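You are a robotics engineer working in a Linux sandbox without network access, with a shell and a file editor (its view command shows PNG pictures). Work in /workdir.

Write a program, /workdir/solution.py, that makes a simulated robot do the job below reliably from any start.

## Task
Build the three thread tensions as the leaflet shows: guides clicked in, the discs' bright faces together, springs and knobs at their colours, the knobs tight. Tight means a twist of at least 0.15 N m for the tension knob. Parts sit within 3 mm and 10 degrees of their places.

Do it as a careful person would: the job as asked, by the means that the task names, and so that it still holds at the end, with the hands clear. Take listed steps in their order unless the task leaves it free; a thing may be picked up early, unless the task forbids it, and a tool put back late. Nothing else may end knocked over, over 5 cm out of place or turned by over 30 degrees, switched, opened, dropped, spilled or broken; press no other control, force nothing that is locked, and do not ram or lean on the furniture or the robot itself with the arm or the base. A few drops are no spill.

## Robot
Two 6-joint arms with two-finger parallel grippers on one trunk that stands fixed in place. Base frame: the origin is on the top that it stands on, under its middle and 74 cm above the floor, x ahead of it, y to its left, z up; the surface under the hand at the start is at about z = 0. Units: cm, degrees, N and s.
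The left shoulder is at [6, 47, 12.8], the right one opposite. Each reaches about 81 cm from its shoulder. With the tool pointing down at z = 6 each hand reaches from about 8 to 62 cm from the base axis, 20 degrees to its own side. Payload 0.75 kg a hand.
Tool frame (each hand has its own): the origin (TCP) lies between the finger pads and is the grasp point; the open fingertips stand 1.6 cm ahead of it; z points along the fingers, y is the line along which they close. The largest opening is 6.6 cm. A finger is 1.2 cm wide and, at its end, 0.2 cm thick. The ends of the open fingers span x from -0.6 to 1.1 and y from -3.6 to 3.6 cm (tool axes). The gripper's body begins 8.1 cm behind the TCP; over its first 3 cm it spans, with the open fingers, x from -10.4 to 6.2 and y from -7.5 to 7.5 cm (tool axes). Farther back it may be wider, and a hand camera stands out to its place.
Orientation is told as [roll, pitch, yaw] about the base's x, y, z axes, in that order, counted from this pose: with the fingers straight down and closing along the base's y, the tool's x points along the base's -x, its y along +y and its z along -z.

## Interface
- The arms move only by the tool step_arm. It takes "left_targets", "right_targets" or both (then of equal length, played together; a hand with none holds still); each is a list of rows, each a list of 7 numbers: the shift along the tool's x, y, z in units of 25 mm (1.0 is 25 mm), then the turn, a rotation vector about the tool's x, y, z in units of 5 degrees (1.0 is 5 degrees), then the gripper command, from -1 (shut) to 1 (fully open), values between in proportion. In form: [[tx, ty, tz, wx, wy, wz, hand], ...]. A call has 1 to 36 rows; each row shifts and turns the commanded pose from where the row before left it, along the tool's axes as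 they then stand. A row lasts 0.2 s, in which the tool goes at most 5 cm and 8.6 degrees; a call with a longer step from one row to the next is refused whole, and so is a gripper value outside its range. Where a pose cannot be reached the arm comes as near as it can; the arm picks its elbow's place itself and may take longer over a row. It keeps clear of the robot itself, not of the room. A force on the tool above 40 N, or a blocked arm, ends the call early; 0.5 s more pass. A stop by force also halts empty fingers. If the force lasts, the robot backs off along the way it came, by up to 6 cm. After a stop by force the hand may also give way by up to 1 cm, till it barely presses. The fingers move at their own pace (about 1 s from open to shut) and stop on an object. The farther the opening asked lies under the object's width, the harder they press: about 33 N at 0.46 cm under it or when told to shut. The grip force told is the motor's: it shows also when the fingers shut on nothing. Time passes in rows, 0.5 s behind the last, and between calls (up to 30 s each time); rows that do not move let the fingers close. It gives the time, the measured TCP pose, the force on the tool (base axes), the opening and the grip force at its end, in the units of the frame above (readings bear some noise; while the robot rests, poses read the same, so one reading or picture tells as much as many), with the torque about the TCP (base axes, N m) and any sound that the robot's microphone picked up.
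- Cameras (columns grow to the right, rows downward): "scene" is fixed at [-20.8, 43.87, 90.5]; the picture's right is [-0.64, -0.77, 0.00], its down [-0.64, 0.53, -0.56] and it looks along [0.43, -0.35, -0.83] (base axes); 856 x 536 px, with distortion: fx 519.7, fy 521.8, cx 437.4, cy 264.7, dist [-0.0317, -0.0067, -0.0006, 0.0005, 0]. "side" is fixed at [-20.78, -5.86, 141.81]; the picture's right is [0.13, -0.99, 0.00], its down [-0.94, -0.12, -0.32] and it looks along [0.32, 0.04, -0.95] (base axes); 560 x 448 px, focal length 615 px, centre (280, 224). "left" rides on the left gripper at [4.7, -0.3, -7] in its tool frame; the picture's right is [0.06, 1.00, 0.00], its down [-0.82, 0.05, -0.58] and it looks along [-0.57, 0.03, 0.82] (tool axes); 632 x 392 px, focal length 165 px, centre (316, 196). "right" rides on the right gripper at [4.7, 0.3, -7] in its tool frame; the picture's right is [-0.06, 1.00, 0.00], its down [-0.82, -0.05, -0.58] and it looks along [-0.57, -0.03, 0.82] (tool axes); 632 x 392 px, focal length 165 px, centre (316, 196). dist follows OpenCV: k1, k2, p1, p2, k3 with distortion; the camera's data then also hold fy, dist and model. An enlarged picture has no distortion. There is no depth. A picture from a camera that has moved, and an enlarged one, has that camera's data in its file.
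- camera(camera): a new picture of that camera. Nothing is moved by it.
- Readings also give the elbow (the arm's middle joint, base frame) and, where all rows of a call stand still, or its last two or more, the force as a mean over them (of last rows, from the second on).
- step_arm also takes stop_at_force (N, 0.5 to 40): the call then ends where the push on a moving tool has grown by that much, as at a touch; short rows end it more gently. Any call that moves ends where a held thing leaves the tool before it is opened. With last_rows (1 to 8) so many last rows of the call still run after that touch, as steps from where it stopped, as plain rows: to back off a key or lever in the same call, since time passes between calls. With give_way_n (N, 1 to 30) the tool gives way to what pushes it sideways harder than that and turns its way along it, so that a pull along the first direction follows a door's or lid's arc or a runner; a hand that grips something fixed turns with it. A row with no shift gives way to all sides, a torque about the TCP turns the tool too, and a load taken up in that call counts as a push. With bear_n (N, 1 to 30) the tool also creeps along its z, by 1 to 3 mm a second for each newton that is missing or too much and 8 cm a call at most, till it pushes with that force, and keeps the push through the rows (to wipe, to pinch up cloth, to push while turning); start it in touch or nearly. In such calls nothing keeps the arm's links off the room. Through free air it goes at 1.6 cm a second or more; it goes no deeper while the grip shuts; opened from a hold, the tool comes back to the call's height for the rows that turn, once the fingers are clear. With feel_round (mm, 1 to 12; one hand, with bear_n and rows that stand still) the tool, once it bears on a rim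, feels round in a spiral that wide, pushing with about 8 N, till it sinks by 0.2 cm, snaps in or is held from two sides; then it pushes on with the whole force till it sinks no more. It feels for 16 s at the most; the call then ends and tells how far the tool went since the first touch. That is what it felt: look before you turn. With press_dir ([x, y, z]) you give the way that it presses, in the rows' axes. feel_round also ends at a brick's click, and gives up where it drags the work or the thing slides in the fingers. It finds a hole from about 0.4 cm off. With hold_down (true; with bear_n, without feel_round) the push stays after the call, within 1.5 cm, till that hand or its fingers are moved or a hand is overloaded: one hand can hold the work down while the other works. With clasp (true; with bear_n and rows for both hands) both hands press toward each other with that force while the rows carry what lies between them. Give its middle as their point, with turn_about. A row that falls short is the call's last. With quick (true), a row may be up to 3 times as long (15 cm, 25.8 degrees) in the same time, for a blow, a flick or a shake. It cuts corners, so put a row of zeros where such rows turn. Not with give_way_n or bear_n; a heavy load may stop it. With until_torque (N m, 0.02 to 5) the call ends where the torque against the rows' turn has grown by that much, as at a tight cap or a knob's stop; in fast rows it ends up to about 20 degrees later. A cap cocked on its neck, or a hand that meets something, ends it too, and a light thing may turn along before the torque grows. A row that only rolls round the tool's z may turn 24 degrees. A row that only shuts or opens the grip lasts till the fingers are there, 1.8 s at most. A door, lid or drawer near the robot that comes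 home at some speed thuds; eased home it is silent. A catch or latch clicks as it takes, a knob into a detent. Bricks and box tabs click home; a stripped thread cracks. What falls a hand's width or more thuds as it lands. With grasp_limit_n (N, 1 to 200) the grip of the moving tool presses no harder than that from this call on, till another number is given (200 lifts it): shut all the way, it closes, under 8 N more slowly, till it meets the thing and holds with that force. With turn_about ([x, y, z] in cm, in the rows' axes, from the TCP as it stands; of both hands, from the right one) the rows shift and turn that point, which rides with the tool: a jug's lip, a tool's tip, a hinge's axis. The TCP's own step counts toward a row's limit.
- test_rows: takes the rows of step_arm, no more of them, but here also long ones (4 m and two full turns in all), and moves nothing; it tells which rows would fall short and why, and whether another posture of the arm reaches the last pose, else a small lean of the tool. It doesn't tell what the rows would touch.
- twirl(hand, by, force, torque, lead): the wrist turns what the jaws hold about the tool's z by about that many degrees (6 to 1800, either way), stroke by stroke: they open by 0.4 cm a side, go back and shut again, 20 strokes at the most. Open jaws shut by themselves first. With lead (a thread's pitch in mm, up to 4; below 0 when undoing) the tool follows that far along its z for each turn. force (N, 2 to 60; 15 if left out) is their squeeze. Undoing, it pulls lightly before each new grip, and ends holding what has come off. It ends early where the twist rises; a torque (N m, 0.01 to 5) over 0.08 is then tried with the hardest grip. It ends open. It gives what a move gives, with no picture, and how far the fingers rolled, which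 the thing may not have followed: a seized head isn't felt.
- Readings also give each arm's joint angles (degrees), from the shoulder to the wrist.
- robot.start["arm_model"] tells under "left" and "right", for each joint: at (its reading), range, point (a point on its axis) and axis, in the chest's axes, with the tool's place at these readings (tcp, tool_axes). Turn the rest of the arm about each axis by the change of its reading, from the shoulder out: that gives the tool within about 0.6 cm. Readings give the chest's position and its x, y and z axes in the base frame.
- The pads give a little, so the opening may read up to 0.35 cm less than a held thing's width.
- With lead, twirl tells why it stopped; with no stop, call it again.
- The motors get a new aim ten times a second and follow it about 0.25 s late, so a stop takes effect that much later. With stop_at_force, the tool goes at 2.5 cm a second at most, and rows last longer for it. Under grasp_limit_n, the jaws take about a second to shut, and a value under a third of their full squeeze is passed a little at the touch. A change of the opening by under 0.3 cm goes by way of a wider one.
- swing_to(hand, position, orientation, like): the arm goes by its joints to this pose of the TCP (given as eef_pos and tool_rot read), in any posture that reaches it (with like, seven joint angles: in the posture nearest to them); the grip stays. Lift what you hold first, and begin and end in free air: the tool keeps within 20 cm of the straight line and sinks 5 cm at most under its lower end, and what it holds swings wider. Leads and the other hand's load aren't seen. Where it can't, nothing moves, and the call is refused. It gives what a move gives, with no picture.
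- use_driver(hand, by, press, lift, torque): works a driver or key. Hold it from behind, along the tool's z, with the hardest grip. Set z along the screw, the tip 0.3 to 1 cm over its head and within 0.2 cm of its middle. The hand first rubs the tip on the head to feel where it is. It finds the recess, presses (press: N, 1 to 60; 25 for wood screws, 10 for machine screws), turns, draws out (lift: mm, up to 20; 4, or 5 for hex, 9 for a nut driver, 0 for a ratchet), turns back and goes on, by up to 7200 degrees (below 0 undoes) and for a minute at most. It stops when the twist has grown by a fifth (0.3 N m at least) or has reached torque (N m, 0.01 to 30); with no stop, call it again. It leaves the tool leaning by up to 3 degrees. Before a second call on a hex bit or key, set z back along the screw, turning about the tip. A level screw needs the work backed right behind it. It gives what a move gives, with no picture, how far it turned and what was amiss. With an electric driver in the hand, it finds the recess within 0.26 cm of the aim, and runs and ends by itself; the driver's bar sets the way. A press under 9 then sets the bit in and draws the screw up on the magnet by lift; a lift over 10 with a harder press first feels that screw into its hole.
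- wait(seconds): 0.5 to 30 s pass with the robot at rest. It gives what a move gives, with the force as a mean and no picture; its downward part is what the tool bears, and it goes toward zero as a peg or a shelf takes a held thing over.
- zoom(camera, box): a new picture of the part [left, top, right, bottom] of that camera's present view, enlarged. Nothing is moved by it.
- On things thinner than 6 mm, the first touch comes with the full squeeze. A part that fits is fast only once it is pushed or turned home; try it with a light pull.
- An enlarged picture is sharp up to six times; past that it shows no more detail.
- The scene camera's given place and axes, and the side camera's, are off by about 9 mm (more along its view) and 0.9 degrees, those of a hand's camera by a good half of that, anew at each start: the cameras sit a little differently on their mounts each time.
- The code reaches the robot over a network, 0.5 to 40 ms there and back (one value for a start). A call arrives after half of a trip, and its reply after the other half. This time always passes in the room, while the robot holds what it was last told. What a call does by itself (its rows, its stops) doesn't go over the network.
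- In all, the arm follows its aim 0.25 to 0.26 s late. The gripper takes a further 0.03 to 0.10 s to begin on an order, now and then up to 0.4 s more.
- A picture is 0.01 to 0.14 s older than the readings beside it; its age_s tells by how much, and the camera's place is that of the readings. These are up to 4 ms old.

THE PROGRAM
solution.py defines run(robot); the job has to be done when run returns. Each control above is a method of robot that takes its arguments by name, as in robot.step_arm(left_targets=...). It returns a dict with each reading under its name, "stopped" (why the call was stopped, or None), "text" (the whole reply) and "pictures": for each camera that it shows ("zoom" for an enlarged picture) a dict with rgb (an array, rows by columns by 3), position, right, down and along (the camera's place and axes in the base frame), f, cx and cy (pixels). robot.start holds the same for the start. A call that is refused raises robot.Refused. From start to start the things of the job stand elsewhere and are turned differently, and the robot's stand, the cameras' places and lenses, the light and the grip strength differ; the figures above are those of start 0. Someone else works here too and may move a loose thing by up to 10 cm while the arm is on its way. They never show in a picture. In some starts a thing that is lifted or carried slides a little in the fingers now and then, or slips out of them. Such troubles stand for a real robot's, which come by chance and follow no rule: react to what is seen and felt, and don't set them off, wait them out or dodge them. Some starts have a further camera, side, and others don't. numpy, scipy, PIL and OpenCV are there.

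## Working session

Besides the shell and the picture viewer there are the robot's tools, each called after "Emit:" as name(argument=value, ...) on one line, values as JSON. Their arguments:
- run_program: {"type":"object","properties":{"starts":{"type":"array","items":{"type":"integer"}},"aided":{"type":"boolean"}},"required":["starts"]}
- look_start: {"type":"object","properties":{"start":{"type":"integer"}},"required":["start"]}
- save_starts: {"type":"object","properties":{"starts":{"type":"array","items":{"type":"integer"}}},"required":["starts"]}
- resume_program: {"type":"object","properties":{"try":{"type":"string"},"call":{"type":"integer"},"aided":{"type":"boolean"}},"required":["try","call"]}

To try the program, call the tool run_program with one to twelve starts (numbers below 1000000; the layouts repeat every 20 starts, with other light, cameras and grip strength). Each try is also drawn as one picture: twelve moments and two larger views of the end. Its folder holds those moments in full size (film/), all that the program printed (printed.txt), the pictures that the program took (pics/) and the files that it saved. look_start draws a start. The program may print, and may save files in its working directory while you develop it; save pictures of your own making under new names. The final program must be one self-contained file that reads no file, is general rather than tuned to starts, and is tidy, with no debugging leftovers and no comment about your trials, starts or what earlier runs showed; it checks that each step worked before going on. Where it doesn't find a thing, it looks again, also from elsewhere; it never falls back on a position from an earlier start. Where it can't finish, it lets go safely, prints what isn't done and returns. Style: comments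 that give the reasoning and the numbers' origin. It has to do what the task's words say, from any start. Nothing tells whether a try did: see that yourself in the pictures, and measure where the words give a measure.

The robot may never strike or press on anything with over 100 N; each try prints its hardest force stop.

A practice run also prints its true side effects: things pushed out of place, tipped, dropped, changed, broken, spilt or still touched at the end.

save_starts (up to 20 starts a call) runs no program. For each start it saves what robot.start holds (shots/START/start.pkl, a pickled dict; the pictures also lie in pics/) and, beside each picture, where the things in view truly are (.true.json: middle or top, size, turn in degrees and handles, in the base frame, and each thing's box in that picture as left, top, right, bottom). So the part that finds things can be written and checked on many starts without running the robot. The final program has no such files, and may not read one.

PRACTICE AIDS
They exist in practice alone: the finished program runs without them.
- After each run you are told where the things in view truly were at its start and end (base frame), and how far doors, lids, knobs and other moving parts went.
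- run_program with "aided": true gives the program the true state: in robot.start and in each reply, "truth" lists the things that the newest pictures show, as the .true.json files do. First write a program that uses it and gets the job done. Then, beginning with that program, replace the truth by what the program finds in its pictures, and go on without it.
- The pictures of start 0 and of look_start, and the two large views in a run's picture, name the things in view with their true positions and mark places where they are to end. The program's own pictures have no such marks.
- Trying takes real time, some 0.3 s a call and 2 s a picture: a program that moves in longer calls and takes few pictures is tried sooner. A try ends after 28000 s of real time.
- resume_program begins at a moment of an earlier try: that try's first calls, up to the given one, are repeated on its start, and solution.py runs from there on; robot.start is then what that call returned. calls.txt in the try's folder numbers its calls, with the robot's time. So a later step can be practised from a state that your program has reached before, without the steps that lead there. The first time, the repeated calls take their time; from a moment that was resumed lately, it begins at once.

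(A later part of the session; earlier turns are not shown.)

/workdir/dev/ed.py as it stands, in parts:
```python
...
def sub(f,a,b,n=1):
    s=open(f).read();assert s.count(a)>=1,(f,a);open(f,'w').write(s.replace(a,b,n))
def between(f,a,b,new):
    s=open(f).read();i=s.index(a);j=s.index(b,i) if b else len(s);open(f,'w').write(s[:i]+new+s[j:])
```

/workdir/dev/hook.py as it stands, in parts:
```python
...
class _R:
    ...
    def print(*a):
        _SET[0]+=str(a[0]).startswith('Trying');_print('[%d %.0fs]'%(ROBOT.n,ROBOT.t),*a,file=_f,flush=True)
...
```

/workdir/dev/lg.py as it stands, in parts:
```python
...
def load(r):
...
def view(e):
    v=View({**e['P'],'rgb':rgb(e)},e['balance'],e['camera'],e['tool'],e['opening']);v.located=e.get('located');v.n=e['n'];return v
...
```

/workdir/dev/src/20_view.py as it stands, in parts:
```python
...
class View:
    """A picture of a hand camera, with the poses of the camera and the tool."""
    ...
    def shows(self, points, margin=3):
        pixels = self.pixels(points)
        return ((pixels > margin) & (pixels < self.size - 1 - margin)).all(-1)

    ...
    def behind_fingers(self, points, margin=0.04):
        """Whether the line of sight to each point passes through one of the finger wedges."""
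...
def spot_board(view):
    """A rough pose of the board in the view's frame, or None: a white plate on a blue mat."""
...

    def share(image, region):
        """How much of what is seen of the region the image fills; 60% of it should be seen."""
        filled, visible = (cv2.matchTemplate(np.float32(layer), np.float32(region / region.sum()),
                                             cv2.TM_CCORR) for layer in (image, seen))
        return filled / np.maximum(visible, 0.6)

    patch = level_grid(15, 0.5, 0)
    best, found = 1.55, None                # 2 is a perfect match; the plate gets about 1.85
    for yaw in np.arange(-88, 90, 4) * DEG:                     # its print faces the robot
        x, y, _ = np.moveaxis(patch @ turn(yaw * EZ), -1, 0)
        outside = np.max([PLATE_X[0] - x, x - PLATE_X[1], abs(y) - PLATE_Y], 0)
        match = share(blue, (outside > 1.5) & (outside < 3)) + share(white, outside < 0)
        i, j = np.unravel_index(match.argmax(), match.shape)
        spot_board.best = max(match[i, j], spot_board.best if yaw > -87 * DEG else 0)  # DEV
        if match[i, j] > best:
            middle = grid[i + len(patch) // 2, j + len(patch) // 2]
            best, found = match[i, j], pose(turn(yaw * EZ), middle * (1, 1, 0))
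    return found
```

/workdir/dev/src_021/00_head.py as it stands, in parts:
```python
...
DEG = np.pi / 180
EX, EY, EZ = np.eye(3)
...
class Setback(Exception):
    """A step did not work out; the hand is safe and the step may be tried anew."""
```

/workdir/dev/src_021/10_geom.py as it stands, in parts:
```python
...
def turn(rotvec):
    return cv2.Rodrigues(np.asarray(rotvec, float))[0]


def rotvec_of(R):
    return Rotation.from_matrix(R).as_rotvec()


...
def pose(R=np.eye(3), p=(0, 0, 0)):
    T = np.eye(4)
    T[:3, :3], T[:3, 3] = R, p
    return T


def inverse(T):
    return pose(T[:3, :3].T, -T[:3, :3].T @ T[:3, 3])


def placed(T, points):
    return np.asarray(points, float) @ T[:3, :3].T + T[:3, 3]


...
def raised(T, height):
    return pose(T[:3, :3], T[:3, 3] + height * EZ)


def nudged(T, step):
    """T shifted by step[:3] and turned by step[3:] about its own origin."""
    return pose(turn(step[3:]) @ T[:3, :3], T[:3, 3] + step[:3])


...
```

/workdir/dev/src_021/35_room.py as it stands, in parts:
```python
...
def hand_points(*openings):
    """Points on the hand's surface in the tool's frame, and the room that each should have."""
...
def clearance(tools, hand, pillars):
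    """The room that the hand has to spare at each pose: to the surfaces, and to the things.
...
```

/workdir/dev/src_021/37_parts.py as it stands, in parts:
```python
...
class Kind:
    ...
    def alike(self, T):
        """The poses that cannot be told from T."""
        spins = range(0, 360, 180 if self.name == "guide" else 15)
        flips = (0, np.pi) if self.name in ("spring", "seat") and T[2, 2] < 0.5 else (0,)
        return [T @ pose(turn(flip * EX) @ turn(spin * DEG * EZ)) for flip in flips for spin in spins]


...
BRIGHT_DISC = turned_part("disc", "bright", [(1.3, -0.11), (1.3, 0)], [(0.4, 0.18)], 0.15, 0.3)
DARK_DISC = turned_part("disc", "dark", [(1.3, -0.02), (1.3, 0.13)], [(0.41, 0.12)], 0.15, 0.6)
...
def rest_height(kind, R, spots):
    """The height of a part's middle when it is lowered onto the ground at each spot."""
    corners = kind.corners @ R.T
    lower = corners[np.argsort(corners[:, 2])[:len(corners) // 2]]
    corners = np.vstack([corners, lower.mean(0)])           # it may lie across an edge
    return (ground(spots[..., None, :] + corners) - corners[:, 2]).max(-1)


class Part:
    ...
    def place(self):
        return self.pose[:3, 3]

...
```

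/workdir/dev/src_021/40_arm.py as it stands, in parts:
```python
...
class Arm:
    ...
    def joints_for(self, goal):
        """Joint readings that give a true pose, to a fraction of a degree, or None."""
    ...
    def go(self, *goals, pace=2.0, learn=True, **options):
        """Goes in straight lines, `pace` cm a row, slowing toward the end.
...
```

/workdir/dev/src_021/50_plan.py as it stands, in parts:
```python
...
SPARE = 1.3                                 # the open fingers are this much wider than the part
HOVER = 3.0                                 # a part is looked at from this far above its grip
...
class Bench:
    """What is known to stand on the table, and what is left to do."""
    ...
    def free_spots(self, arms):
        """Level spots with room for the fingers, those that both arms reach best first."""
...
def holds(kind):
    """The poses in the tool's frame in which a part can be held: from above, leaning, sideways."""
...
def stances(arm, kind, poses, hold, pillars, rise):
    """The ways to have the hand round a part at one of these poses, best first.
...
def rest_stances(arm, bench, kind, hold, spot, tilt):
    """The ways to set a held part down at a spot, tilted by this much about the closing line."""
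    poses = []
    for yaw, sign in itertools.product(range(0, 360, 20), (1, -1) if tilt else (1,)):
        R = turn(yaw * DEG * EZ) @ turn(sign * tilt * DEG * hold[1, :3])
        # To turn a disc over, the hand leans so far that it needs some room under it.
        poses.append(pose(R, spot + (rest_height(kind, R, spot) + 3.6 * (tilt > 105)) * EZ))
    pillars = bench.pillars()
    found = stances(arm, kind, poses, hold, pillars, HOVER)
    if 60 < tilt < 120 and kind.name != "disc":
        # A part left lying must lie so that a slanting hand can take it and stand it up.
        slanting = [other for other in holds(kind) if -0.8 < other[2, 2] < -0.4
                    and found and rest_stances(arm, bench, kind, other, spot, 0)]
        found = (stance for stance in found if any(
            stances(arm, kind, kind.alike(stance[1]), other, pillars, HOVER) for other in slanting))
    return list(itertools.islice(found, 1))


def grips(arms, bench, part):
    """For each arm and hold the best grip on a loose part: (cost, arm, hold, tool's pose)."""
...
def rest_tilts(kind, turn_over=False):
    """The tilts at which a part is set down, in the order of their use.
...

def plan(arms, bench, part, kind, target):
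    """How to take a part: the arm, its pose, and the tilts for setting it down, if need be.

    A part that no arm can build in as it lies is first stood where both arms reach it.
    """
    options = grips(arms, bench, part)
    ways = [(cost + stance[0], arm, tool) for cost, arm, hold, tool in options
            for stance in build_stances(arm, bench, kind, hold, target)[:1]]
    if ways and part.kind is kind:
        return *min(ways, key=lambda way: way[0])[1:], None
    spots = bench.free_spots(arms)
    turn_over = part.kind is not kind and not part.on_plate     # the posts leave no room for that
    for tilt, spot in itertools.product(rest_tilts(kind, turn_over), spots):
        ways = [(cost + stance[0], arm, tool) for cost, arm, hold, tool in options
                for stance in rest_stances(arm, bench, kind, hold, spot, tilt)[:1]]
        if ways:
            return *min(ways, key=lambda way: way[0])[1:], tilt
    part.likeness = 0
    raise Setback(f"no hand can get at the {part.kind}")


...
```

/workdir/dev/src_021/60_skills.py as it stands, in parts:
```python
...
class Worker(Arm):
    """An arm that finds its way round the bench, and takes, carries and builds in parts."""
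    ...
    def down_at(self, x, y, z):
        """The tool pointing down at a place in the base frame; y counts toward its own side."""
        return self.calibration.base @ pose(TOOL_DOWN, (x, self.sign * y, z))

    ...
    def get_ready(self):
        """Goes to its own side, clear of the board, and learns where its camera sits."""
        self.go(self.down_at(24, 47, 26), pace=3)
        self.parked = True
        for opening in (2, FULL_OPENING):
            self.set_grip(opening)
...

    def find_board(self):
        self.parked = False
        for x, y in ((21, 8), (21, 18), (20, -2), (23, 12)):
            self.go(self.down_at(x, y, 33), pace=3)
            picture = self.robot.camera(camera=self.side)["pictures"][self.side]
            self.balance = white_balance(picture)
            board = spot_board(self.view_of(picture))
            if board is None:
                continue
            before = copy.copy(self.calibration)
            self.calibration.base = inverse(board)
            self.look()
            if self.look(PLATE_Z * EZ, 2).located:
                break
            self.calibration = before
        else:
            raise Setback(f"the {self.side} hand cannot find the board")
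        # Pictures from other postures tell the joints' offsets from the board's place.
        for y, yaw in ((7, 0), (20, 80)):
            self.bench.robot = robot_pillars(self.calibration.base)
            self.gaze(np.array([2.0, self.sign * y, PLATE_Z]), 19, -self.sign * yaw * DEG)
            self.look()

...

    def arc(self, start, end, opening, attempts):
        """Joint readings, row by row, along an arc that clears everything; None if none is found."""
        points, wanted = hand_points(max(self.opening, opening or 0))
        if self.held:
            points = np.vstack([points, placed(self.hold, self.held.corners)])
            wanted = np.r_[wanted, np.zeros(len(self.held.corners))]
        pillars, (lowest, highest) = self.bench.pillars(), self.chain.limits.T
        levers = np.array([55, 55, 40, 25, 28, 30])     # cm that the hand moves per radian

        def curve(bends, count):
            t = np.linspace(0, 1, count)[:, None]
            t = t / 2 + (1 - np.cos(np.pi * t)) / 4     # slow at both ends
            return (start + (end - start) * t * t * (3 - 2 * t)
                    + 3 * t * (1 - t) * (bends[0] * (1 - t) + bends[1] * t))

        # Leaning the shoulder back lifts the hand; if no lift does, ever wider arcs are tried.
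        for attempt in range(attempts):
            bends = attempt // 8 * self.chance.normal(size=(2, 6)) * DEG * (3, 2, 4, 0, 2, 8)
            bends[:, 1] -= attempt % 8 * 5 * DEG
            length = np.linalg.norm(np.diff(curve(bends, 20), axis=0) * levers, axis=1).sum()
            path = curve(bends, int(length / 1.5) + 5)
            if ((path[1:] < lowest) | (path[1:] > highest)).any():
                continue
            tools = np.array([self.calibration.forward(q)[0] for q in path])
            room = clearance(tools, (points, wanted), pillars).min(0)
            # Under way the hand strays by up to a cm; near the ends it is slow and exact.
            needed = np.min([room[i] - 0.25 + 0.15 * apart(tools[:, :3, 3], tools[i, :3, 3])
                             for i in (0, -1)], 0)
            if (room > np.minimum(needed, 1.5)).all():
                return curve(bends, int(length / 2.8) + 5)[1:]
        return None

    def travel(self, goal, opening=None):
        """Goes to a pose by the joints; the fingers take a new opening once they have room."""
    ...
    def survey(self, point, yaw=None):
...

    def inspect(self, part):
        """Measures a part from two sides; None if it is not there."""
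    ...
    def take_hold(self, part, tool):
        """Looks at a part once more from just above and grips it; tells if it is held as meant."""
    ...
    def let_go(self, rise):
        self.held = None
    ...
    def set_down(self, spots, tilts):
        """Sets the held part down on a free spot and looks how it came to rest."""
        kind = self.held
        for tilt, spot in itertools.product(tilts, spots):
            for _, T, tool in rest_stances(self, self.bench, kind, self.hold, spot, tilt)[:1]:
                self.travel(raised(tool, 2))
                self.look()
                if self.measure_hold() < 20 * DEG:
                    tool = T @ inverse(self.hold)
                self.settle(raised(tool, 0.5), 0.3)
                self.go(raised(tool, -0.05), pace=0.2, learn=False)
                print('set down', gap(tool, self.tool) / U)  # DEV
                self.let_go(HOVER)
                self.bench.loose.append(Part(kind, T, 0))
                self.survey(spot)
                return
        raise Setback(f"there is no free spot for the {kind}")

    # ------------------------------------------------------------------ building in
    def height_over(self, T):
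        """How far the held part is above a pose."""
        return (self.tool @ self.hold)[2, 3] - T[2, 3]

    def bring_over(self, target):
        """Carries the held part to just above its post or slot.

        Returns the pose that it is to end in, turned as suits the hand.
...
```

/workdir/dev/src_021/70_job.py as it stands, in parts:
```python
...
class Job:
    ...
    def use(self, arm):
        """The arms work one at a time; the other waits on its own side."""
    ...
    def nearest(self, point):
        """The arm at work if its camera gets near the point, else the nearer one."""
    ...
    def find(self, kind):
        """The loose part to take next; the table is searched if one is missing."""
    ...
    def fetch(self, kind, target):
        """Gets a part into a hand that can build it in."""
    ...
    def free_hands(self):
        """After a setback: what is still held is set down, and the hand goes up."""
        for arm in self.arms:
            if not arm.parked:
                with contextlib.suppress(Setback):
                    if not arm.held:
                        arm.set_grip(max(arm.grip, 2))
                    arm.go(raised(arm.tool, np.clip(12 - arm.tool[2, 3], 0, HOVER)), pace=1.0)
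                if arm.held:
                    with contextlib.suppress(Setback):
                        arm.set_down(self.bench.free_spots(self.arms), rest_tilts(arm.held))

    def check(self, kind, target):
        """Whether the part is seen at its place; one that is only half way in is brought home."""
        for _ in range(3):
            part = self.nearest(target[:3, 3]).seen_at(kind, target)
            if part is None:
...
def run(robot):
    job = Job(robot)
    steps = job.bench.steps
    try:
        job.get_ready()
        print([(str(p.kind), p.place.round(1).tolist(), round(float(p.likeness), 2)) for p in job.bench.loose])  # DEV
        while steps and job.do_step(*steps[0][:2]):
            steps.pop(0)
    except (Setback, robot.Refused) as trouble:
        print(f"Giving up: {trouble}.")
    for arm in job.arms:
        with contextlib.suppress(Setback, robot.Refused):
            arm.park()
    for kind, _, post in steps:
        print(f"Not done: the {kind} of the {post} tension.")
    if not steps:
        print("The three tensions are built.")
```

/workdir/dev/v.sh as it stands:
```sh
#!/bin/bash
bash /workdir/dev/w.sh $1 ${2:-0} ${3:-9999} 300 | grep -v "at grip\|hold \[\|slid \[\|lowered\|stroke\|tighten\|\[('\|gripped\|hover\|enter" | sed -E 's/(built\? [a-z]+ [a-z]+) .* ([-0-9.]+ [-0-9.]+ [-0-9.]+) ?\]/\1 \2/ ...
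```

```bash
cd /workdir; cat > /tmp/e.py <<'E'
import sys;sys.path.insert(0,'/workdir/dev')
from ed import *
sub('20_view.py','''        spot_board.best = max(match[i, j], spot_board.best if yaw > -87 * DEG else 0)  # DEV
''','')
sub('20_view.py','best, found = 1.55, None                # 2 is a perfect match; the plate gets about 1.85','best, found = 1.6, None                 # 2 is a perfect match; the plate gets 1.8 or more')
sub('60_skills.py','''        for x, y in ((21, 8), (21, 18), (20, -2), (23, 12)):
            self.go(self.down_at(x, y, 33), pace=3)
''','''        for x, y, inward, lean in ((21, 8, 0, 0), (22, 12, 35, 8), (22, 14, 0, 12), (20, 20, 20, -6))[DEV_SKIP:]:
            R = turn(-self.sign * inward * DEG * EZ) @ turn(-lean * DEG * EY)
            self.go(nudged(self.down_at(x, y, 33), np.r_[0, 0, 0, rotvec_of(R)]), pace=3)
''')
sub('60_skills.py','[DEV_SKIP:]','')
E
python3 /tmp/e.py
cat > /tmp/a.py <<'E'
import sys;sys.path.insert(0,'/workdir/dev')
from lg import *
class Rb:pass
r=Rb();r.start=pickle.load(open('/workdir/runs/021_start104/start.pkl','rb'))
for side in('left','right'):
    A=Worker(r,side,Bench())
    for x, y, inward, lean in ((21, 8, 0, 0), (22, 12, 35, 8), (22, 14, 0, 12), (20, 20, 20, -6)):
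        R = turn(-A.sign * inward * DEG * EZ) @ turn(-lean * DEG * EY)
        T=nudged(A.down_at(x, y, 33), np.r_[0, 0, 0, rotvec_of(R)]);q=A.joints_for(T)
        v=View(A.picture,np.ones(3),T@A.calibration.mount,T,6.6)
        vis=[]
        for o in [(15,-10),(15,10),(30,-10),(30,10),(22,0)]:
            g=np.array([[o[0]+a,o[1]+b,4] for a in np.linspace(-7,8,10) for b in np.linspace(-14,14,15)])
            vis.append((v.shows(g)&~v.behind_fingers(g,.1)).mean())
        print(side,T[:3,2],None if q is None else q/DEG,np.array(vis))
E
python3 /tmp/a.py; cat dev/t_flip.py; cat dev/ps.py; cat dev/v.sh dev/w.sh
```

```text
left [ 0.  0. -1.] [ 68.96  18.17  45.03   0.05 116.81  68.91] [0.95 1.   0.84 0.97 1.  ]
left [ 0.11 -0.08 -0.99] [ 67.68   3.95  65.64  -4.4  103.66  31.31] [0.99 0.78 0.65 1.   0.94]
left [ 0.21  0.   -0.98] [ 70.25   1.53  69.2  -11.63 104.89  66.75] [0.48 0.55 1.   1.   0.93]
left [-0.1   0.04 -0.99] [ 60.07  -4.47  75.63   4.24 113.42  41.52] [0.87 0.96 0.13 0.79 0.66]
right [ 0.  0. -1.] [ 68.96  18.12  45.09   0.05 116.8   68.95] [1.   0.95 0.97 0.88 1.  ]
right [ 0.11  0.08 -0.99] [ 67.67   3.91  65.69  -4.41 103.66  31.35] [0.79 1.   1.   0.67 0.95]
right [ 0.21  0.   -0.98] [ 70.25   1.49  69.22 -11.64 104.9   66.79] [0.56 0.49 1.   1.   0.95]
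right [-0.1  -0.04 -0.99] [ 60.07  -4.51  75.66   4.24 113.43  41.57] [0.98 0.91 0.8  0.13 0.67]
from lg import *
import json,time
class Rb: pass
def bench_for(s):
    th={}
    for f in glob.glob(f'/workdir/shots/{s}/pics/*.true.json'):
        d=json.load(open(f));d=d if isinstance(d,list) else d.get('things',d)
        for t in d: th[(t['name'],tuple(t['centre']))]=t
    sp=max([k[1] for k in th if k[0]=='tension spring'],key=lambda c:c[1]);o=np.array([sp[0]-9.3,sp[1]+16,0])
    r=Rb();r.start=pickle.load(open(f'/workdir/shots/{s}/start.pkl','rb'))
    J=Job(r)
    for a in J.arms:
        a.calibration.base=pose(p=-o);a.q=a.joints_for(a.down_at(24,47,26));a.parked=True
    J.bench.robot=robot_pillars(pose(p=-o))
    return J,o
def follow(self,path,learn=True,**k): self.q=path[-1];return True
Worker.follow=follow;Worker.measure_hold=lambda s:0;Worker.look_at_plate=lambda s:True
for s in map(int,sys.argv[1:]):
    rng=np.random.default_rng(s);out=[]
    for case in ('flip','upturned','lying spring','lying guide','lying seat'):
        J,o=bench_for(s);B=J.bench;t0=time.time()
        k={'flip':3,'upturned':15,'lying spring':12,'lying guide':0,'lying seat':9}[case]+rng.integers(3)
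        B.built=[Part(a,T) for a,T,_ in B.steps[:k]];kind,target,_=B.steps[k]
        side=1 if case in('flip','lying seat') else -1
        while 1:
            p=np.r_[rng.uniform(-7,11),side*rng.uniform(0,26),0]
            P=B.pillars()
            if abs(beside_blocks(p)).min()>1.5 and (np.hypot(*(P[:,:2]-p[:2]).T)-P[:,2]).min()>kind.radius+.3:break
        R=turn(rng.uniform(0,6.3)*EZ)@turn({'flip':0,'upturned':180,'lying guide':96}.get(case,90)*DEG*EX)
        part=Part(DARK_DISC if case=='flip' else kind,pose(R,p+rest_height(kind,R,p)*EZ));B.loose.append(part)
        txt='%s(%.0f,%.0f):'%(case,*p[:2])
        try:
            for _ in range(5):
                arm,tool,tilt=plan(J.arms,B,part,kind,target);J.use(arm);arm.grip=arm.opening=width(kind,inverse(tool)@part.pose)+SPARE;arm.travel(raised(tool,3));B.loose.remove(part)
                arm.held,arm.hold=part.kind,min((inverse(tool)@o for o in kind.alike(part.pose)),key=lambda H:H[2,2]);arm.grip=0;arm.opening-=SPARE
                txt+='%s%.0f'%(arm.side[0].upper(),np.arccos(min(1,-tool[2,2]))/DEG)
                if tilt is None:break
                T,tool,tilt=next(((T,t,ti) for ti in (tilt,*rest_tilts(kind)) for sp in B.free_spots(J.arms) for _,T,t in rest_stances(arm,B,part.kind,arm.hold,sp,ti)),(0,0,None))
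                if tilt is None:raise Setback('no spot')
                arm.travel(raised(tool,2));arm.held=None;txt+='>(%.0f,%.0f;%d)'%(*T[:2,3],tilt)
                if 0<tilt<40 or kind.name=='disc':T=pose(p=np.r_[T[:2,3],ground(T[:3,3])+kind.half])
                elif tilt>60 and kind is not GUIDE:T=pose(swing(T[:3,2],T[:3,2]*(1,1,0))@T[:3,:3],np.r_[T[:2,3],ground(T[:3,3])+kind.radius])
                part=Part(kind if tilt>90 else part.kind,T);B.loose.append(part)
            if not arm.held:raise Setback("loop")
            arm.bring_over(target)
        except Setback as e:txt+=' !!'+str(e)
        out.append(txt+' %.0fs'%(time.time()-t0))
    print(s,' | '.join(out),flush=True)


# probe: one tension only, each part is dropped once somewhere on its way
DEV_T=2600;DEV_SETBACKS=22
_S={'rng':None,'done':set(),'post':None}
_do=Job.do_step
def _step(self,kind,target):
    if _S['rng'] is None:
        _S['rng']=np.random.default_rng(int(self.arms[0].picture['rgb'].sum())%100000+globals().get('SEED',0))
        _S['post']=_S['rng'].choice([7,0,-7])
        self.bench.steps.sort(key=lambda s:abs(s[1][1,3]-_S['post'])>1)
        kind,target=self.bench.steps[0][:2]
    return abs(target[1,3]-_S['post'])<3 and _do(self,kind,target)
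Job.do_step=_step
_bo=Worker.bring_over
def _bring(self,target):
    if self.held not in _S['done']:
        _S['done'].add(self.held);_S['armed']=True
    try:return _bo(self,target)
    finally:_S['armed']=False
Worker.bring_over=_bring
def _follow(self,path,learn=True,**k):
    if _S.get('armed'):
        _S['armed']=False;cut=max(1,int(_S['rng'].uniform(-.1,1)*len(path)))
        Arm.follow(self,path[:cut]);print('DROP',self.held,(self.tool@self.hold)[:3,3])
        self.set_grip(self.opening+.8);self.set_grip(0)
        path=path[cut-1:]
    return Arm.follow(self,path,learn,**k)
Worker.follow=_follow
#!/bin/bash
bash /workdir/dev/w.sh $1 ${2:-0} ${3:-9999} 300 | grep -v "at grip\|hold \[\|slid \[\|lowered\|stroke\|tighten\|\[('\|gripped\|hover\|enter" | sed -E 's/(built\? [a-z]+ [a-z]+) .* ([-0-9.]+ [-0-9.]+ [-0-9.]+) ?\]/\1 \2/' | cut -c1-120
#!/bin/bash
echo "== $1"; awk -F'[][ ]' -v a=$2 -v b=$3 '$2>=a && $2<=b' /workdir/runs/$1/log.txt | grep -v "Not done" | sed -E 's/([0-9]\.[0-9]{2})[0-9]+/\1/g; s/ +/ /g' | cut -c1-${4:-170}
```

```bash
cd /workdir; grep -h -B6 -A12 "Trying" runs/021_start107/log.txt | cut -c1-170; echo; grep -h -B6 -A12 "Trying" runs/021_start111/log.txt | cut -c1-170; python3 dev/st.py 021_start111 | cut -c1-170
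```

```text
[596 1191s] tighten -0.8486402406591467 0.34930918016174706 2.89
[597 1191s] tighten 3.0402273964905864 0.40535502487021774 2.89
[597 1191s] stroke 8 123.70196162469904 -0.07014197578387105 0.40535502487021774 2.89
[603 1199s] built? green knob [0.26 0.27 0.34 0.7  0.74]
[603 1199s] plan red knob [  1.14 -26.01   2.4 ] [-0.  0.  1.] 0.913883663691372 right [ 0. -0. -1.] None
[606 1205s] hover red knob [0. 0. 0. 0. 0. 0.] 0.003908640116590292
[606 1205s] Trying again: the red knob does not lie as it did.
[611 1212s] built? red knob [0. 0. 0. 0. 0.]
[614 1217s] built? red knob [0. 0. 0. 0. 0.]
[620 1227s] inspected red knob [  1.14 -26.01   2.4 ] 0 [0. 0. 0.] 0
[623 1237s] plan red knob [  6.32 -21.49   2.4 ] [-0. -0.  1.] 0.9220918109135852 right [ 0.  0. -1.] None
[626 1243s] hover red knob [-0.03 -0.05 -0.    0.08 -0.11  1.45] 0.9020509199281088
[628 1246s] at grip [-0.1  -0.05  0.07 -0.15  0.16  0.1 ]
[629 1247s] gripped 2.89 2.96 [-0.13 -0.02  0.08 -0.06  0.18  0.  ]
[634 1260s] hold [ 0.15 -0.    1.23] [ 0.01 -0.01  0.01 -0.01  0.3  -0.07] 0.7507097179163362
[634 1260s] slid [ 0.01 -0.    0.02 -0.11  0.3  -0.09] 0.7502836464677012
[639 1267s] enter -0.4179287501963156 [ 0.01  0.07 -0.42  0.09 -0.15  0.07]
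[640 1277s] stroke 0 260.05459835482577 0.4756975068845115 0.11015716000286832 2.89
[646 1297s] stroke 1 259.56642623752896 0.5383561582762084 0.1381976285603872 2.9

[437 777s] slid [-0.   -0.01 -0.01  0.08 -1.61 -0.03] 0.8357313886679387
[441 782s] enter -0.5611952060417806 [ 0.04  0.07 -0.56  0.11 -0.01  0.05]
[442 784s] lowered 0.33779806262173473 [-0.01  0.01  0.34  0.09 -0.05  0.  ]
[447 790s] built? red spring [0.   0.   0.   0.   0.   0.   0.   0.27 0.34 0.39 0.45 0.67]
[447 790s] plan yellow knob [  4.11 -30.6    2.4 ] [-0.  0.  1.] 0.8628906011225744 right [ 0. -0. -1.] 0
[450 797s] hover yellow knob [ 0.15  0.01 -0.    0.01 -0.06  0.45] -0.11993372401790858
[450 797s] Trying again: the yellow knob does not lie as it did.
[456 808s] built? yellow knob [0. 0. 0. 0. 0.]
[459 812s] built? yellow knob [0. 0. 0. 0. 0.]
[466 827s] inspected yellow knob [  4.11 -30.6    2.4 ] 0 [0. 0. 0.] 0
[468 832s] plan yellow knob [  1.78 -25.21   2.4 ] [ 0. -0.  1.] 0.9011381452730118 right [-0.  0. -1.] 0
[471 838s] hover yellow knob [ 0.01 -0.05 -0.01 -0.01 -0.11 -1.74] 0.870354443104414
[473 841s] at grip [-0.04 -0.06  0.04  0.03  0.09  0.05]
[474 842s] gripped 2.89 2.96 [-0.   -0.07  0.05  0.05 -0.05  0.15]
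[478 850s] hold [0.22 0.   1.2 ] [-0.03 -0.    0.02 -0.01  0.31 -0.07] 0.8456378359765472
[478 850s] slid [-0.05 -0.01  0.04  0.21  0.21 -0.07] 0.8416495870833963
[480 853s] set down [-0.11 -0.04 -0.04 -0.15  0.13  0.04]
[484 859s] plan yellow knob [ 8.89 -5.09  2.4 ] [-0. -0.  1.] 0.9133055423463065 left [ 0.  0. -1.] None
[489 878s] hover yellow knob [ 0.02 -0.    0.   -0.11  0.06 -0.09] 0.8635982413922463
== 021_start111

  44 br guid R11 hov0.67 |x0.07-0.02 z1.73 m0.60 s(-0.06 +0.14 -5 0.76) e-0.13 pr-0.02 B0.52
  78 br guid R 8 hov0.77 |x0.14+0.03 z1.75 m0.62 s(-0.30 +0.06 -29 0.71) e-0.22 pr0.04 B0.55
 107 br guid R56 hov0.66 |x0.32-0.02 z1.85 m0.74 s(+0.01 -0.03 +5 0.63)
 134 br guid L11 hov0.77 |x0.33+0.04 z1.68 m0.74 s(-0.05 +0.18 +1 0.72) e-0.19 pr-0.04 B0.65
 157 br disc L 0 hov0.97 |x0.28+0.07 z1.06 m0.77 s(+0.04 +0.05 -2 0.79) e-0.16 e-0.61 low0.22 B0.75
 182 br disc L 0 hov0.96 |x0.25+0.01 z1.09 m0.83 s(+0.02 +0.00 +1 0.84) e-0.61 low0.17 B0.74
 201 br disc L11 hov0.95 |x0.32+0.04 z1.17 m0.83 s(+0.05 -0.04 +1 0.83) e-0.84 low0.04 B0.76
 221 da disc L 0 hov0.88 |x0.31+0.02 z1.17 m0.92 s(+0.05 -0.09 +2 0.92) e-0.58 low0.29 B0.85
 243 da disc L 0 hov0.88 |x0.18+0.00 z1.15 m0.93 s(+0.01 -0.07 +2 0.94) e-0.59 low0.30 B0.83
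 267 da disc L 0 hov0.88 |x0.29+0.01 z1.22 m0.93 s(+0.02 -0.07 +4 0.96) e-0.64 low0.14 B0.82
 289 da seat L 0 hov0.87 |x0.24+0.05 z1.17 m0.81 s(+0.07 -0.07 +2 0.80) e-0.58 low0.23 B0.68
 310 da seat L 0 hov0.86 |x0.38-0.00 z1.19 m0.78 s(+0.02 -0.08 +3 0.83) e-0.58 low0.29 B0.65
 333 da seat L 0 hov0.89 |x0.29+0.01 z1.23 m0.77 s(+0.04 -0.08 +3 0.80) e-0.70 low0.03 B0.61
 358 ye spri R20 hov0.86 |x0.28-0.03 z1.14 m0.62 s(-0.22 +0.11 -2 0.81) e-0.46 low0.29 B0.75
 389 gr spri R 0 hov0.79 |x0.28-0.08 z1.11 m0.80 s(-0.08 -0.00 -1 0.82) e-0.65 low0.39 B0.66
 421 re spri R 0 hov0.84 |x0.10-0.01 z1.21 m0.82 s(-0.00 -0.01 -2 0.84) e-0.56 low0.34 B0.67
 447 ye knob R 0 hov-0.12 !the yellow knob does not lie a B0.00 B0.00
 468 ye knob R 0 hov0.87 |x0.22-0.03 z1.20 m0.85 s(-0.05 +0.04 +0 0.84)
 484 ye knob L 0 hov0.86 |x0.16+0.01 z0.90 m0.82 s(+0.01 +0.01 +0 0.82) e-0.46 B0.64
 558 gr knob R 0 hov0.86 |x0.15-0.04 z1.06 m0.76 s(-0.05 +0.02 +0 0.76) e-0.44 B0.81
 650 re knob R 0 hov0.89 |x0.32+0.00 z1.16 m0.75 s(-0.01 +0.04 -0 0.76) e-0.24 e-0.48 B0.77
```

```bash
cd /workdir; nproc; cat > /tmp/e.py <<'E'
import sys;sys.path.insert(0,'/workdir/dev')
from ed import *
between('50_plan.py','def grips(arms','def rest_tilts','''def grips(arms, bench, part):
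    """For each arm and way of holding the best grip on a part: (cost, arm, hold, tool's pose)."""
    found, poses, pillars = [], part.kind.alike(part.pose), bench.pillars(part)
    for arm, hold in itertools.product(arms, holds(part.kind)):
        for cost, T, tool in stances(arm, part.kind, poses, hold, pillars, HOVER)[:1]:
            found.append((cost, arm, inverse(tool) @ T, tool))
    return sorted(found, key=lambda grip: grip[0])


''')
E
python3 /tmp/e.py; cd dev; (for s in 0 1 2 4 5 9 11 12; do timeout 550 python3 t_flip.py $s & done; wait) 2>&1 | cut -c1-420
```

```text
2
0 flip(6,14):L50>(5,-19;110)R0 13s | upturned(8,-0):L40>(5,-19;90)R40>(9,-11;0)L0 17s | lying spring(9,-14):L25>(0,-15;15)L0 10s | lying guide(5,-16):L36>(0,-15;0)L10 3s | lying seat(11,18):L25>(9,-11;30)L0 9s
2 flip(5,15): !!no hand can get at the dark disc 7s | upturned(1,-17):R50>(-20,-2;90)L50>(-12,5;0)L0 32s | lying spring(10,-18):R42>(-18,4;0)L0 8s | lying guide(2,-23):R36>(-20,-2;0)R10 4s | lying seat(10,12):L20>(-18,4;30)R0 8s
11 flip(-6,4):L60>(9,-5;110)L0 20s | upturned(-0,-13):R50>(0,-15;90)R52>(9,-5;0)L0 28s | lying spring(5,-13):R50>(9,-5;0)R0 7s | lying guide(3,-26):R36>(9,-5;0)L10 2s | lying seat(2,9):L25>(-12,6;30)L0 6s
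9 flip(7,19):R50>(0,-15;110)R0 20s | upturned(-7,-11):R30>(0,-15;90)R52>(9,0;0)R0 32s | lying spring(11,-20):R52>(9,0;0)R0 7s | lying guide(7,-26):R14>(9,0;96)R56>(9,0;0)L10 11s | lying seat(9,18):L42>(9,0;0)L0 5s
5 flip(8,13): !!no hand can get at the dark disc 9s | upturned(1,-25):R60>(-17,-3;90)L30>(-12,18;0)R0 42s | lying spring(9,-2):R42>(9,9;15)R0 9s | lying guide(9,-6):R14>(10,3;96)R36>(-12,1;0)R0 9s | lying seat(-7,18):L42>(9,9;0)R0 5s
12 flip(10,5):R50>(0,-15;110)R0 15s | upturned(1,-24):R40>(-12,-14;90)R33>(-12,-7;0)R0 31s | lying spring(5,-25):R30>(10,-1;0)R0 8s | lying guide(9,-2):L4>(9,5;96)L36>(9,5;0)R10 15s | lying seat(9,11):L20>(9,5;30)L0 6s
1 flip(10,4): !!no hand can get at the dark disc 10s | upturned(8,-11):R30>(-20,-6;90)R50>(-15,-2;0)R0 34s | lying spring(7,-14):R33>(9,5;0)L0 9s | lying guide(1,-3):R4>(-20,-6;96)R36>(-19,15;0)L10 20s | lying seat(-2,20):L50>(-14,10;0)R0 3s
4 flip(2,25):L60>(-18,10;110)R0 12s | upturned(7,-5):R30>(-24,-1;90)L60>(-18,10;0)R0 19s | lying spring(9,-12):R52>(-19,4;0)R0 14s | lying guide(7,-26):R16>(-20,16;96)L36>(-18,10;0)R10 35s | lying seat(10,5):R52>(-12,9;0)R0 2s
```

```bash
cd /workdir; cat > /tmp/e.py <<'E'
import sys;sys.path.insert(0,'/workdir/dev')
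from ed import *
between('50_plan.py','def rest_tilts','def plan(','''def rest_tilts(kind):
    """The tilts at which a part is set down, in the order of their use.

    A knob or a spring let go at up to 30 degrees rocks upright, and the flat parts fall
    flat from more than that.  A guide would topple, so it is stood or laid.
    """
    flat = (0, 30, 50)
    return {"guide": (0, 96), "disc": flat, "seat": flat}.get(kind.name, (0, 15, 30, 90, 105))


''')
sub('50_plan.py','''    turn_over = part.kind is not kind and not part.on_plate     # the posts leave no room for that
    for tilt, spot in itertools.product(rest_tilts(kind, turn_over), spots):
''','''    # A disc set on its rim, well past the vertical, falls onto its other face.
    tilts = (120, 110) * (part.kind is not kind) + rest_tilts(kind)
    for tilt, spot in itertools.product(tilts, spots):
''')
E
python3 /tmp/e.py; cd dev; sed -i "s/for case in ('flip','upturned','lying spring','lying guide','lying seat'):/for case in os.environ.get('CASES','flip,upturned,lying spring,lying guide,lying seat').split(','):/" t_flip.py; (CASES=flip,flip timeout 550 python3 t_flip.py 0 1 2 3 4 5 & CASES=flip,flip timeout 550 python3 t_flip.py 6 7 9 10 11 12 16; wait) 2>&1 | cut -c1-420
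```

```text
0 flip(6,14):L50>(5,-19;110)R0 3s | flip(8,0):L0>(9,-11;0)R50>(5,-19;110)L10 5s
6 flip(-0,26):L50>(0,-15;110)R0 3s | flip(-6,22):L60>(0,-15;120)R0 5s
7 flip(9,0):R50>(0,-15;110)R0 3s | flip(4,26):L0>(9,-5;0)R50>(0,-15;110)R0 5s
9 flip(7,19):R50>(0,-15;110)R0 4s | flip(8,24):L60>(9,0;110)R0 3s
10 flip(-4,13):L50>(0,-15;110)L0 2s | flip(5,22):L50>(0,-15;110)L0 2s
1 flip(10,4):R0>(-13,4;0)R0>(-13,4;0)R0>(-13,4;0)R0>(-13,4;0)R0>(-13,4;0) !!loop 11s | flip(8,11):L0>(-13,4;0)L0>(-13,4;0)L0>(-13,4;0)L0>(-13,4;0)L0>(-13,4;0) !!loop 11s
11 flip(-6,4):L60>(9,-5;110)L0 4s | flip(-0,13):L0>(9,-5;0)R50>(0,-15;110)L10 5s
12 flip(10,5):R50>(0,-15;110)R0 3s | flip(1,24):R50>(0,-15;110)R0 4s
2 flip(5,15):L0>(-18,4;0)L0>(-18,4;0)L0>(-18,4;0)L0>(-18,4;0)L0>(-18,4;0) !!loop 12s | flip(1,17):L0>(-18,4;0)L0>(-18,4;0)L0>(-18,4;0)L0>(-18,4;0)L0>(-18,4;0) !!loop 12s
16 flip(-1,16):L0>(-18,-5;0)R50>(-18,-5;0)R50>(-18,-5;0)R50>(-18,-5;0)R50>(-18,-5;0) !!loop 11s | flip(-6,21):L60>(-19,-11;110)L0 3s
3 flip(3,2):L0>(-13,-1;0)L0>(-13,-1;0)L0>(-13,-1;0)L0>(-13,-1;0)L0>(-13,-1;0) !!loop 10s | flip(2,4):R0>(-13,-1;0)R0>(-13,-1;0)R0>(-13,-1;0)R0>(-13,-1;0)R0>(-13,-1;0) !!loop 9s
4 flip(2,25):L60>(-18,10;110)R0 2s | flip(7,5):R0>(-18,10;0)R0>(-18,10;0)R0>(-18,10;0)R0>(-18,10;0)R0>(-18,10;0) !!loop 11s
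5 flip(8,13):L0>(9,9;0)R50>(9,9;0)R50>(9,9;0)R50>(9,9;0)R50>(9,9;0) !!loop 11s | flip(-6,26):L60>(9,9;110)R0 3s
```

```bash
cd /workdir; cat > /tmp/e.py <<'E'
import sys;sys.path.insert(0,'/workdir/dev')
from ed import *
sub('50_plan.py','''    poses = []
    for yaw, sign in''','''    # To turn a disc over, the hand leans so far that its body needs some room under it.
    poses, room = [], 0.24 * max(0, tilt - 94) * (kind.name == "disc")
    for yaw, sign in''')
sub('50_plan.py','''        # To turn a disc over, the hand leans so far that it needs some room under it.
        poses.append(pose(R, spot + (rest_height(kind, R, spot) + 3.6 * (tilt > 105)) * EZ))
''','''        poses.append(pose(R, spot + (rest_height(kind, R, spot) + room) * EZ))
''')
sub('50_plan.py','''rim, well past the vertical, falls onto its other face.
    tilts = (120, 110)''','''rim, leaning past the vertical, falls onto its other face.
    tilts = (100, 110)''')
E
python3 /tmp/e.py; cd dev; (CASES=flip,flip timeout 550 python3 t_flip.py 0 1 2 3 4 5 & CASES=flip,flip timeout 550 python3 t_flip.py 6 7 9 10 11 12 16; wait) 2>&1 | cut -c1-420
```

```text
6 flip(-0,26):L40>(9,0;100)L0 2s | flip(-6,22):L60>(9,0;100)L0 2s
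0 flip(6,14):L40>(9,-11;100)L0 2s | flip(8,0):L0>(9,-11;0)R40>(9,-11;100)L0 4s
7 flip(9,0):R50>(9,-5;100)R0 2s | flip(4,26):L40>(-12,3;100)L0 2s
1 flip(10,4):L40>(9,5;100)R0 2s | flip(8,11):L50>(-14,10;100)R0 2s
9 flip(7,19):L50>(-12,11;100)L0 2s | flip(8,24):L50>(9,0;100)R0 2s
2 flip(5,15):L40>(-18,4;100)R0 2s | flip(1,17):L40>(-18,4;100)L0 2s
10 flip(-4,13):L50>(-14,-5;100)R0 2s | flip(5,22):L40>(0,-15;100)L0 2s
3 flip(3,2):L40>(-14,5;100)R0 2s | flip(2,4):L40>(-14,5;100)L0 2s
11 flip(-6,4):L60>(9,-5;100)L0 2s | flip(-0,13):L50>(10,-11;100)L0 2s
4 flip(2,25):L60>(-18,10;100)R0 2s | flip(7,5):R0>(-18,10;0)L50>(-12,9;100)R0 4s
12 flip(10,5):R50>(10,11;100)L0 3s | flip(1,24):L50>(9,5;100)L0 2s
5 flip(8,13):L50>(9,9;100)R0 2s | flip(-6,26):L60>(9,9;100)R0 2s
16 flip(-1,16):L40>(-18,-5;100)L0 2s | flip(-6,21):L40>(-19,-11;100)L0 3s
```

```bash
cd /workdir; cat > /tmp/e.py <<'E'
import sys;sys.path.insert(0,'/workdir/dev')
from ed import *
sub('60_skills.py','''    def arc(self, start, end, opening, attempts):
        """Joint readings, row by row, along an arc that clears everything; None if none is found."""
        points, wanted = hand_points(max(self.opening, opening or 0))
        if self.held:
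            points = np.vstack([points, placed(self.hold, self.held.corners)])
            wanted = np.r_[wanted, np.zeros(len(self.held.corners))]
        pillars, (lowest, highest) = self.bench.pillars(), self.chain.limits.T
''','''    def bulk(self, opening):
        """As hand_points, with the part that is held."""
        points, wanted = hand_points(opening)
        load = placed(self.hold, self.held.corners) if self.held else np.zeros((0, 3))
        return np.vstack([points, load]), np.r_[wanted, np.zeros(len(load))]

    def arc(self, start, end, opening, attempts):
        """Joint readings, row by row, along an arc that clears everything, or None."""
        bulk = self.bulk(max(self.opening, opening or 0))
        pillars, (lowest, highest) = self.bench.pillars(), self.chain.limits.T
''')
sub('60_skills.py','clearance(tools, (points, wanted), pillars)','clearance(tools, bulk, pillars)')
sub('60_skills.py','''        raise Setback(f"there is no free spot for the {kind}")
''','''        raise Setback(f"there is no free spot for the {kind}")

    def lay_down_here(self):
        """The last resort: the held part is lowered as far as there is room, and let go."""
        tools = [raised(self.tool, -depth) for depth in np.arange(0, self.tool[2, 3], 0.2)]
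        room = clearance(tools, self.bulk(self.opening + SPARE), self.bench.pillars()).min(0)
        self.go(tools[np.argmax(room < 0.2)], pace=0.6, learn=False)
        self.bench.lost_at[self.held.name] = self.tool[:3, 3]
        self.let_go(HOVER)
''')
sub('70_job.py','''                        arm.set_down(self.bench.free_spots(self.arms), rest_tilts(arm.held))

''','''                        arm.set_down(self.bench.free_spots(self.arms), rest_tilts(arm.held))
                if arm.held:
                    with contextlib.suppress(Setback):
                        arm.lay_down_here()

''')
sub('70_job.py','''        print(f"Giving up: {trouble}.")
''','''        print(f"Giving up: {trouble}.")
        with contextlib.suppress(robot.Refused):
            job.free_hands()
''')
E
python3 /tmp/e.py
cat > dev/pf.py <<'E'


# probe: the board is found from a later pose; discs are turned over several times
DEV_T=700
_sb=spot_board;_F={'n':0,'skip':None}
def spot_board(view):
    r=_sb(view)
    if _F['skip'] is None:_F['skip']=1+int(view.rgb.sum())%3
    if _F['n']<_F['skip']:
        _F['n']+=1;print('spot',None if r is None else r[:3,3]);return None
    _F['n']=0;print('spot used',None if r is None else r[:3,3]);return r
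def run(robot):
    job=Job(robot);job.get_ready();B=job.bench;_F['skip']=0
    print([(str(p.kind), p.place.round(1).tolist()) for p in B.loose])
    del B.steps[:3];target=B.steps[0][1]
    arm=job.fetch(BRIGHT_DISC,target);arm.travel(raised(arm.tool,2)@pose(p=(3,0,0)));arm.lay_down_here();arm.survey(arm.tool[:3,3])
    for i in range(6):
        try:
            loose=[p for p in B.loose if p.kind.name=='disc' and not p.at_home]
            print('LOOSE',[(str(p.kind), p.place.round(1).tolist(),round(float(p.likeness),2)) for p in loose])
            if not loose:job.find(BRIGHT_DISC);continue
            part=job.nearest(loose[0].place).inspect(loose[0])
            if part is None:continue
            kind=DARK_DISC if part.kind is BRIGHT_DISC else BRIGHT_DISC
            arm,tool,tilt=plan(job.arms,B,part,kind,target);print('plan',part.kind,arm.side,tool[:3,2],tilt)
            ok=job.use(arm).take_hold(part,tool);B.loose.remove(part);arm.go(raised(arm.tool,HOVER),pace=.6)
            arm.set_down(B.free_spots(job.arms),(tilt or 0,*rest_tilts(kind)))
        except Setback as e:
            print('Trying again',e);job.free_hands()
E
bash dev/build.sh pf.py
```

```text
(no output)
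```

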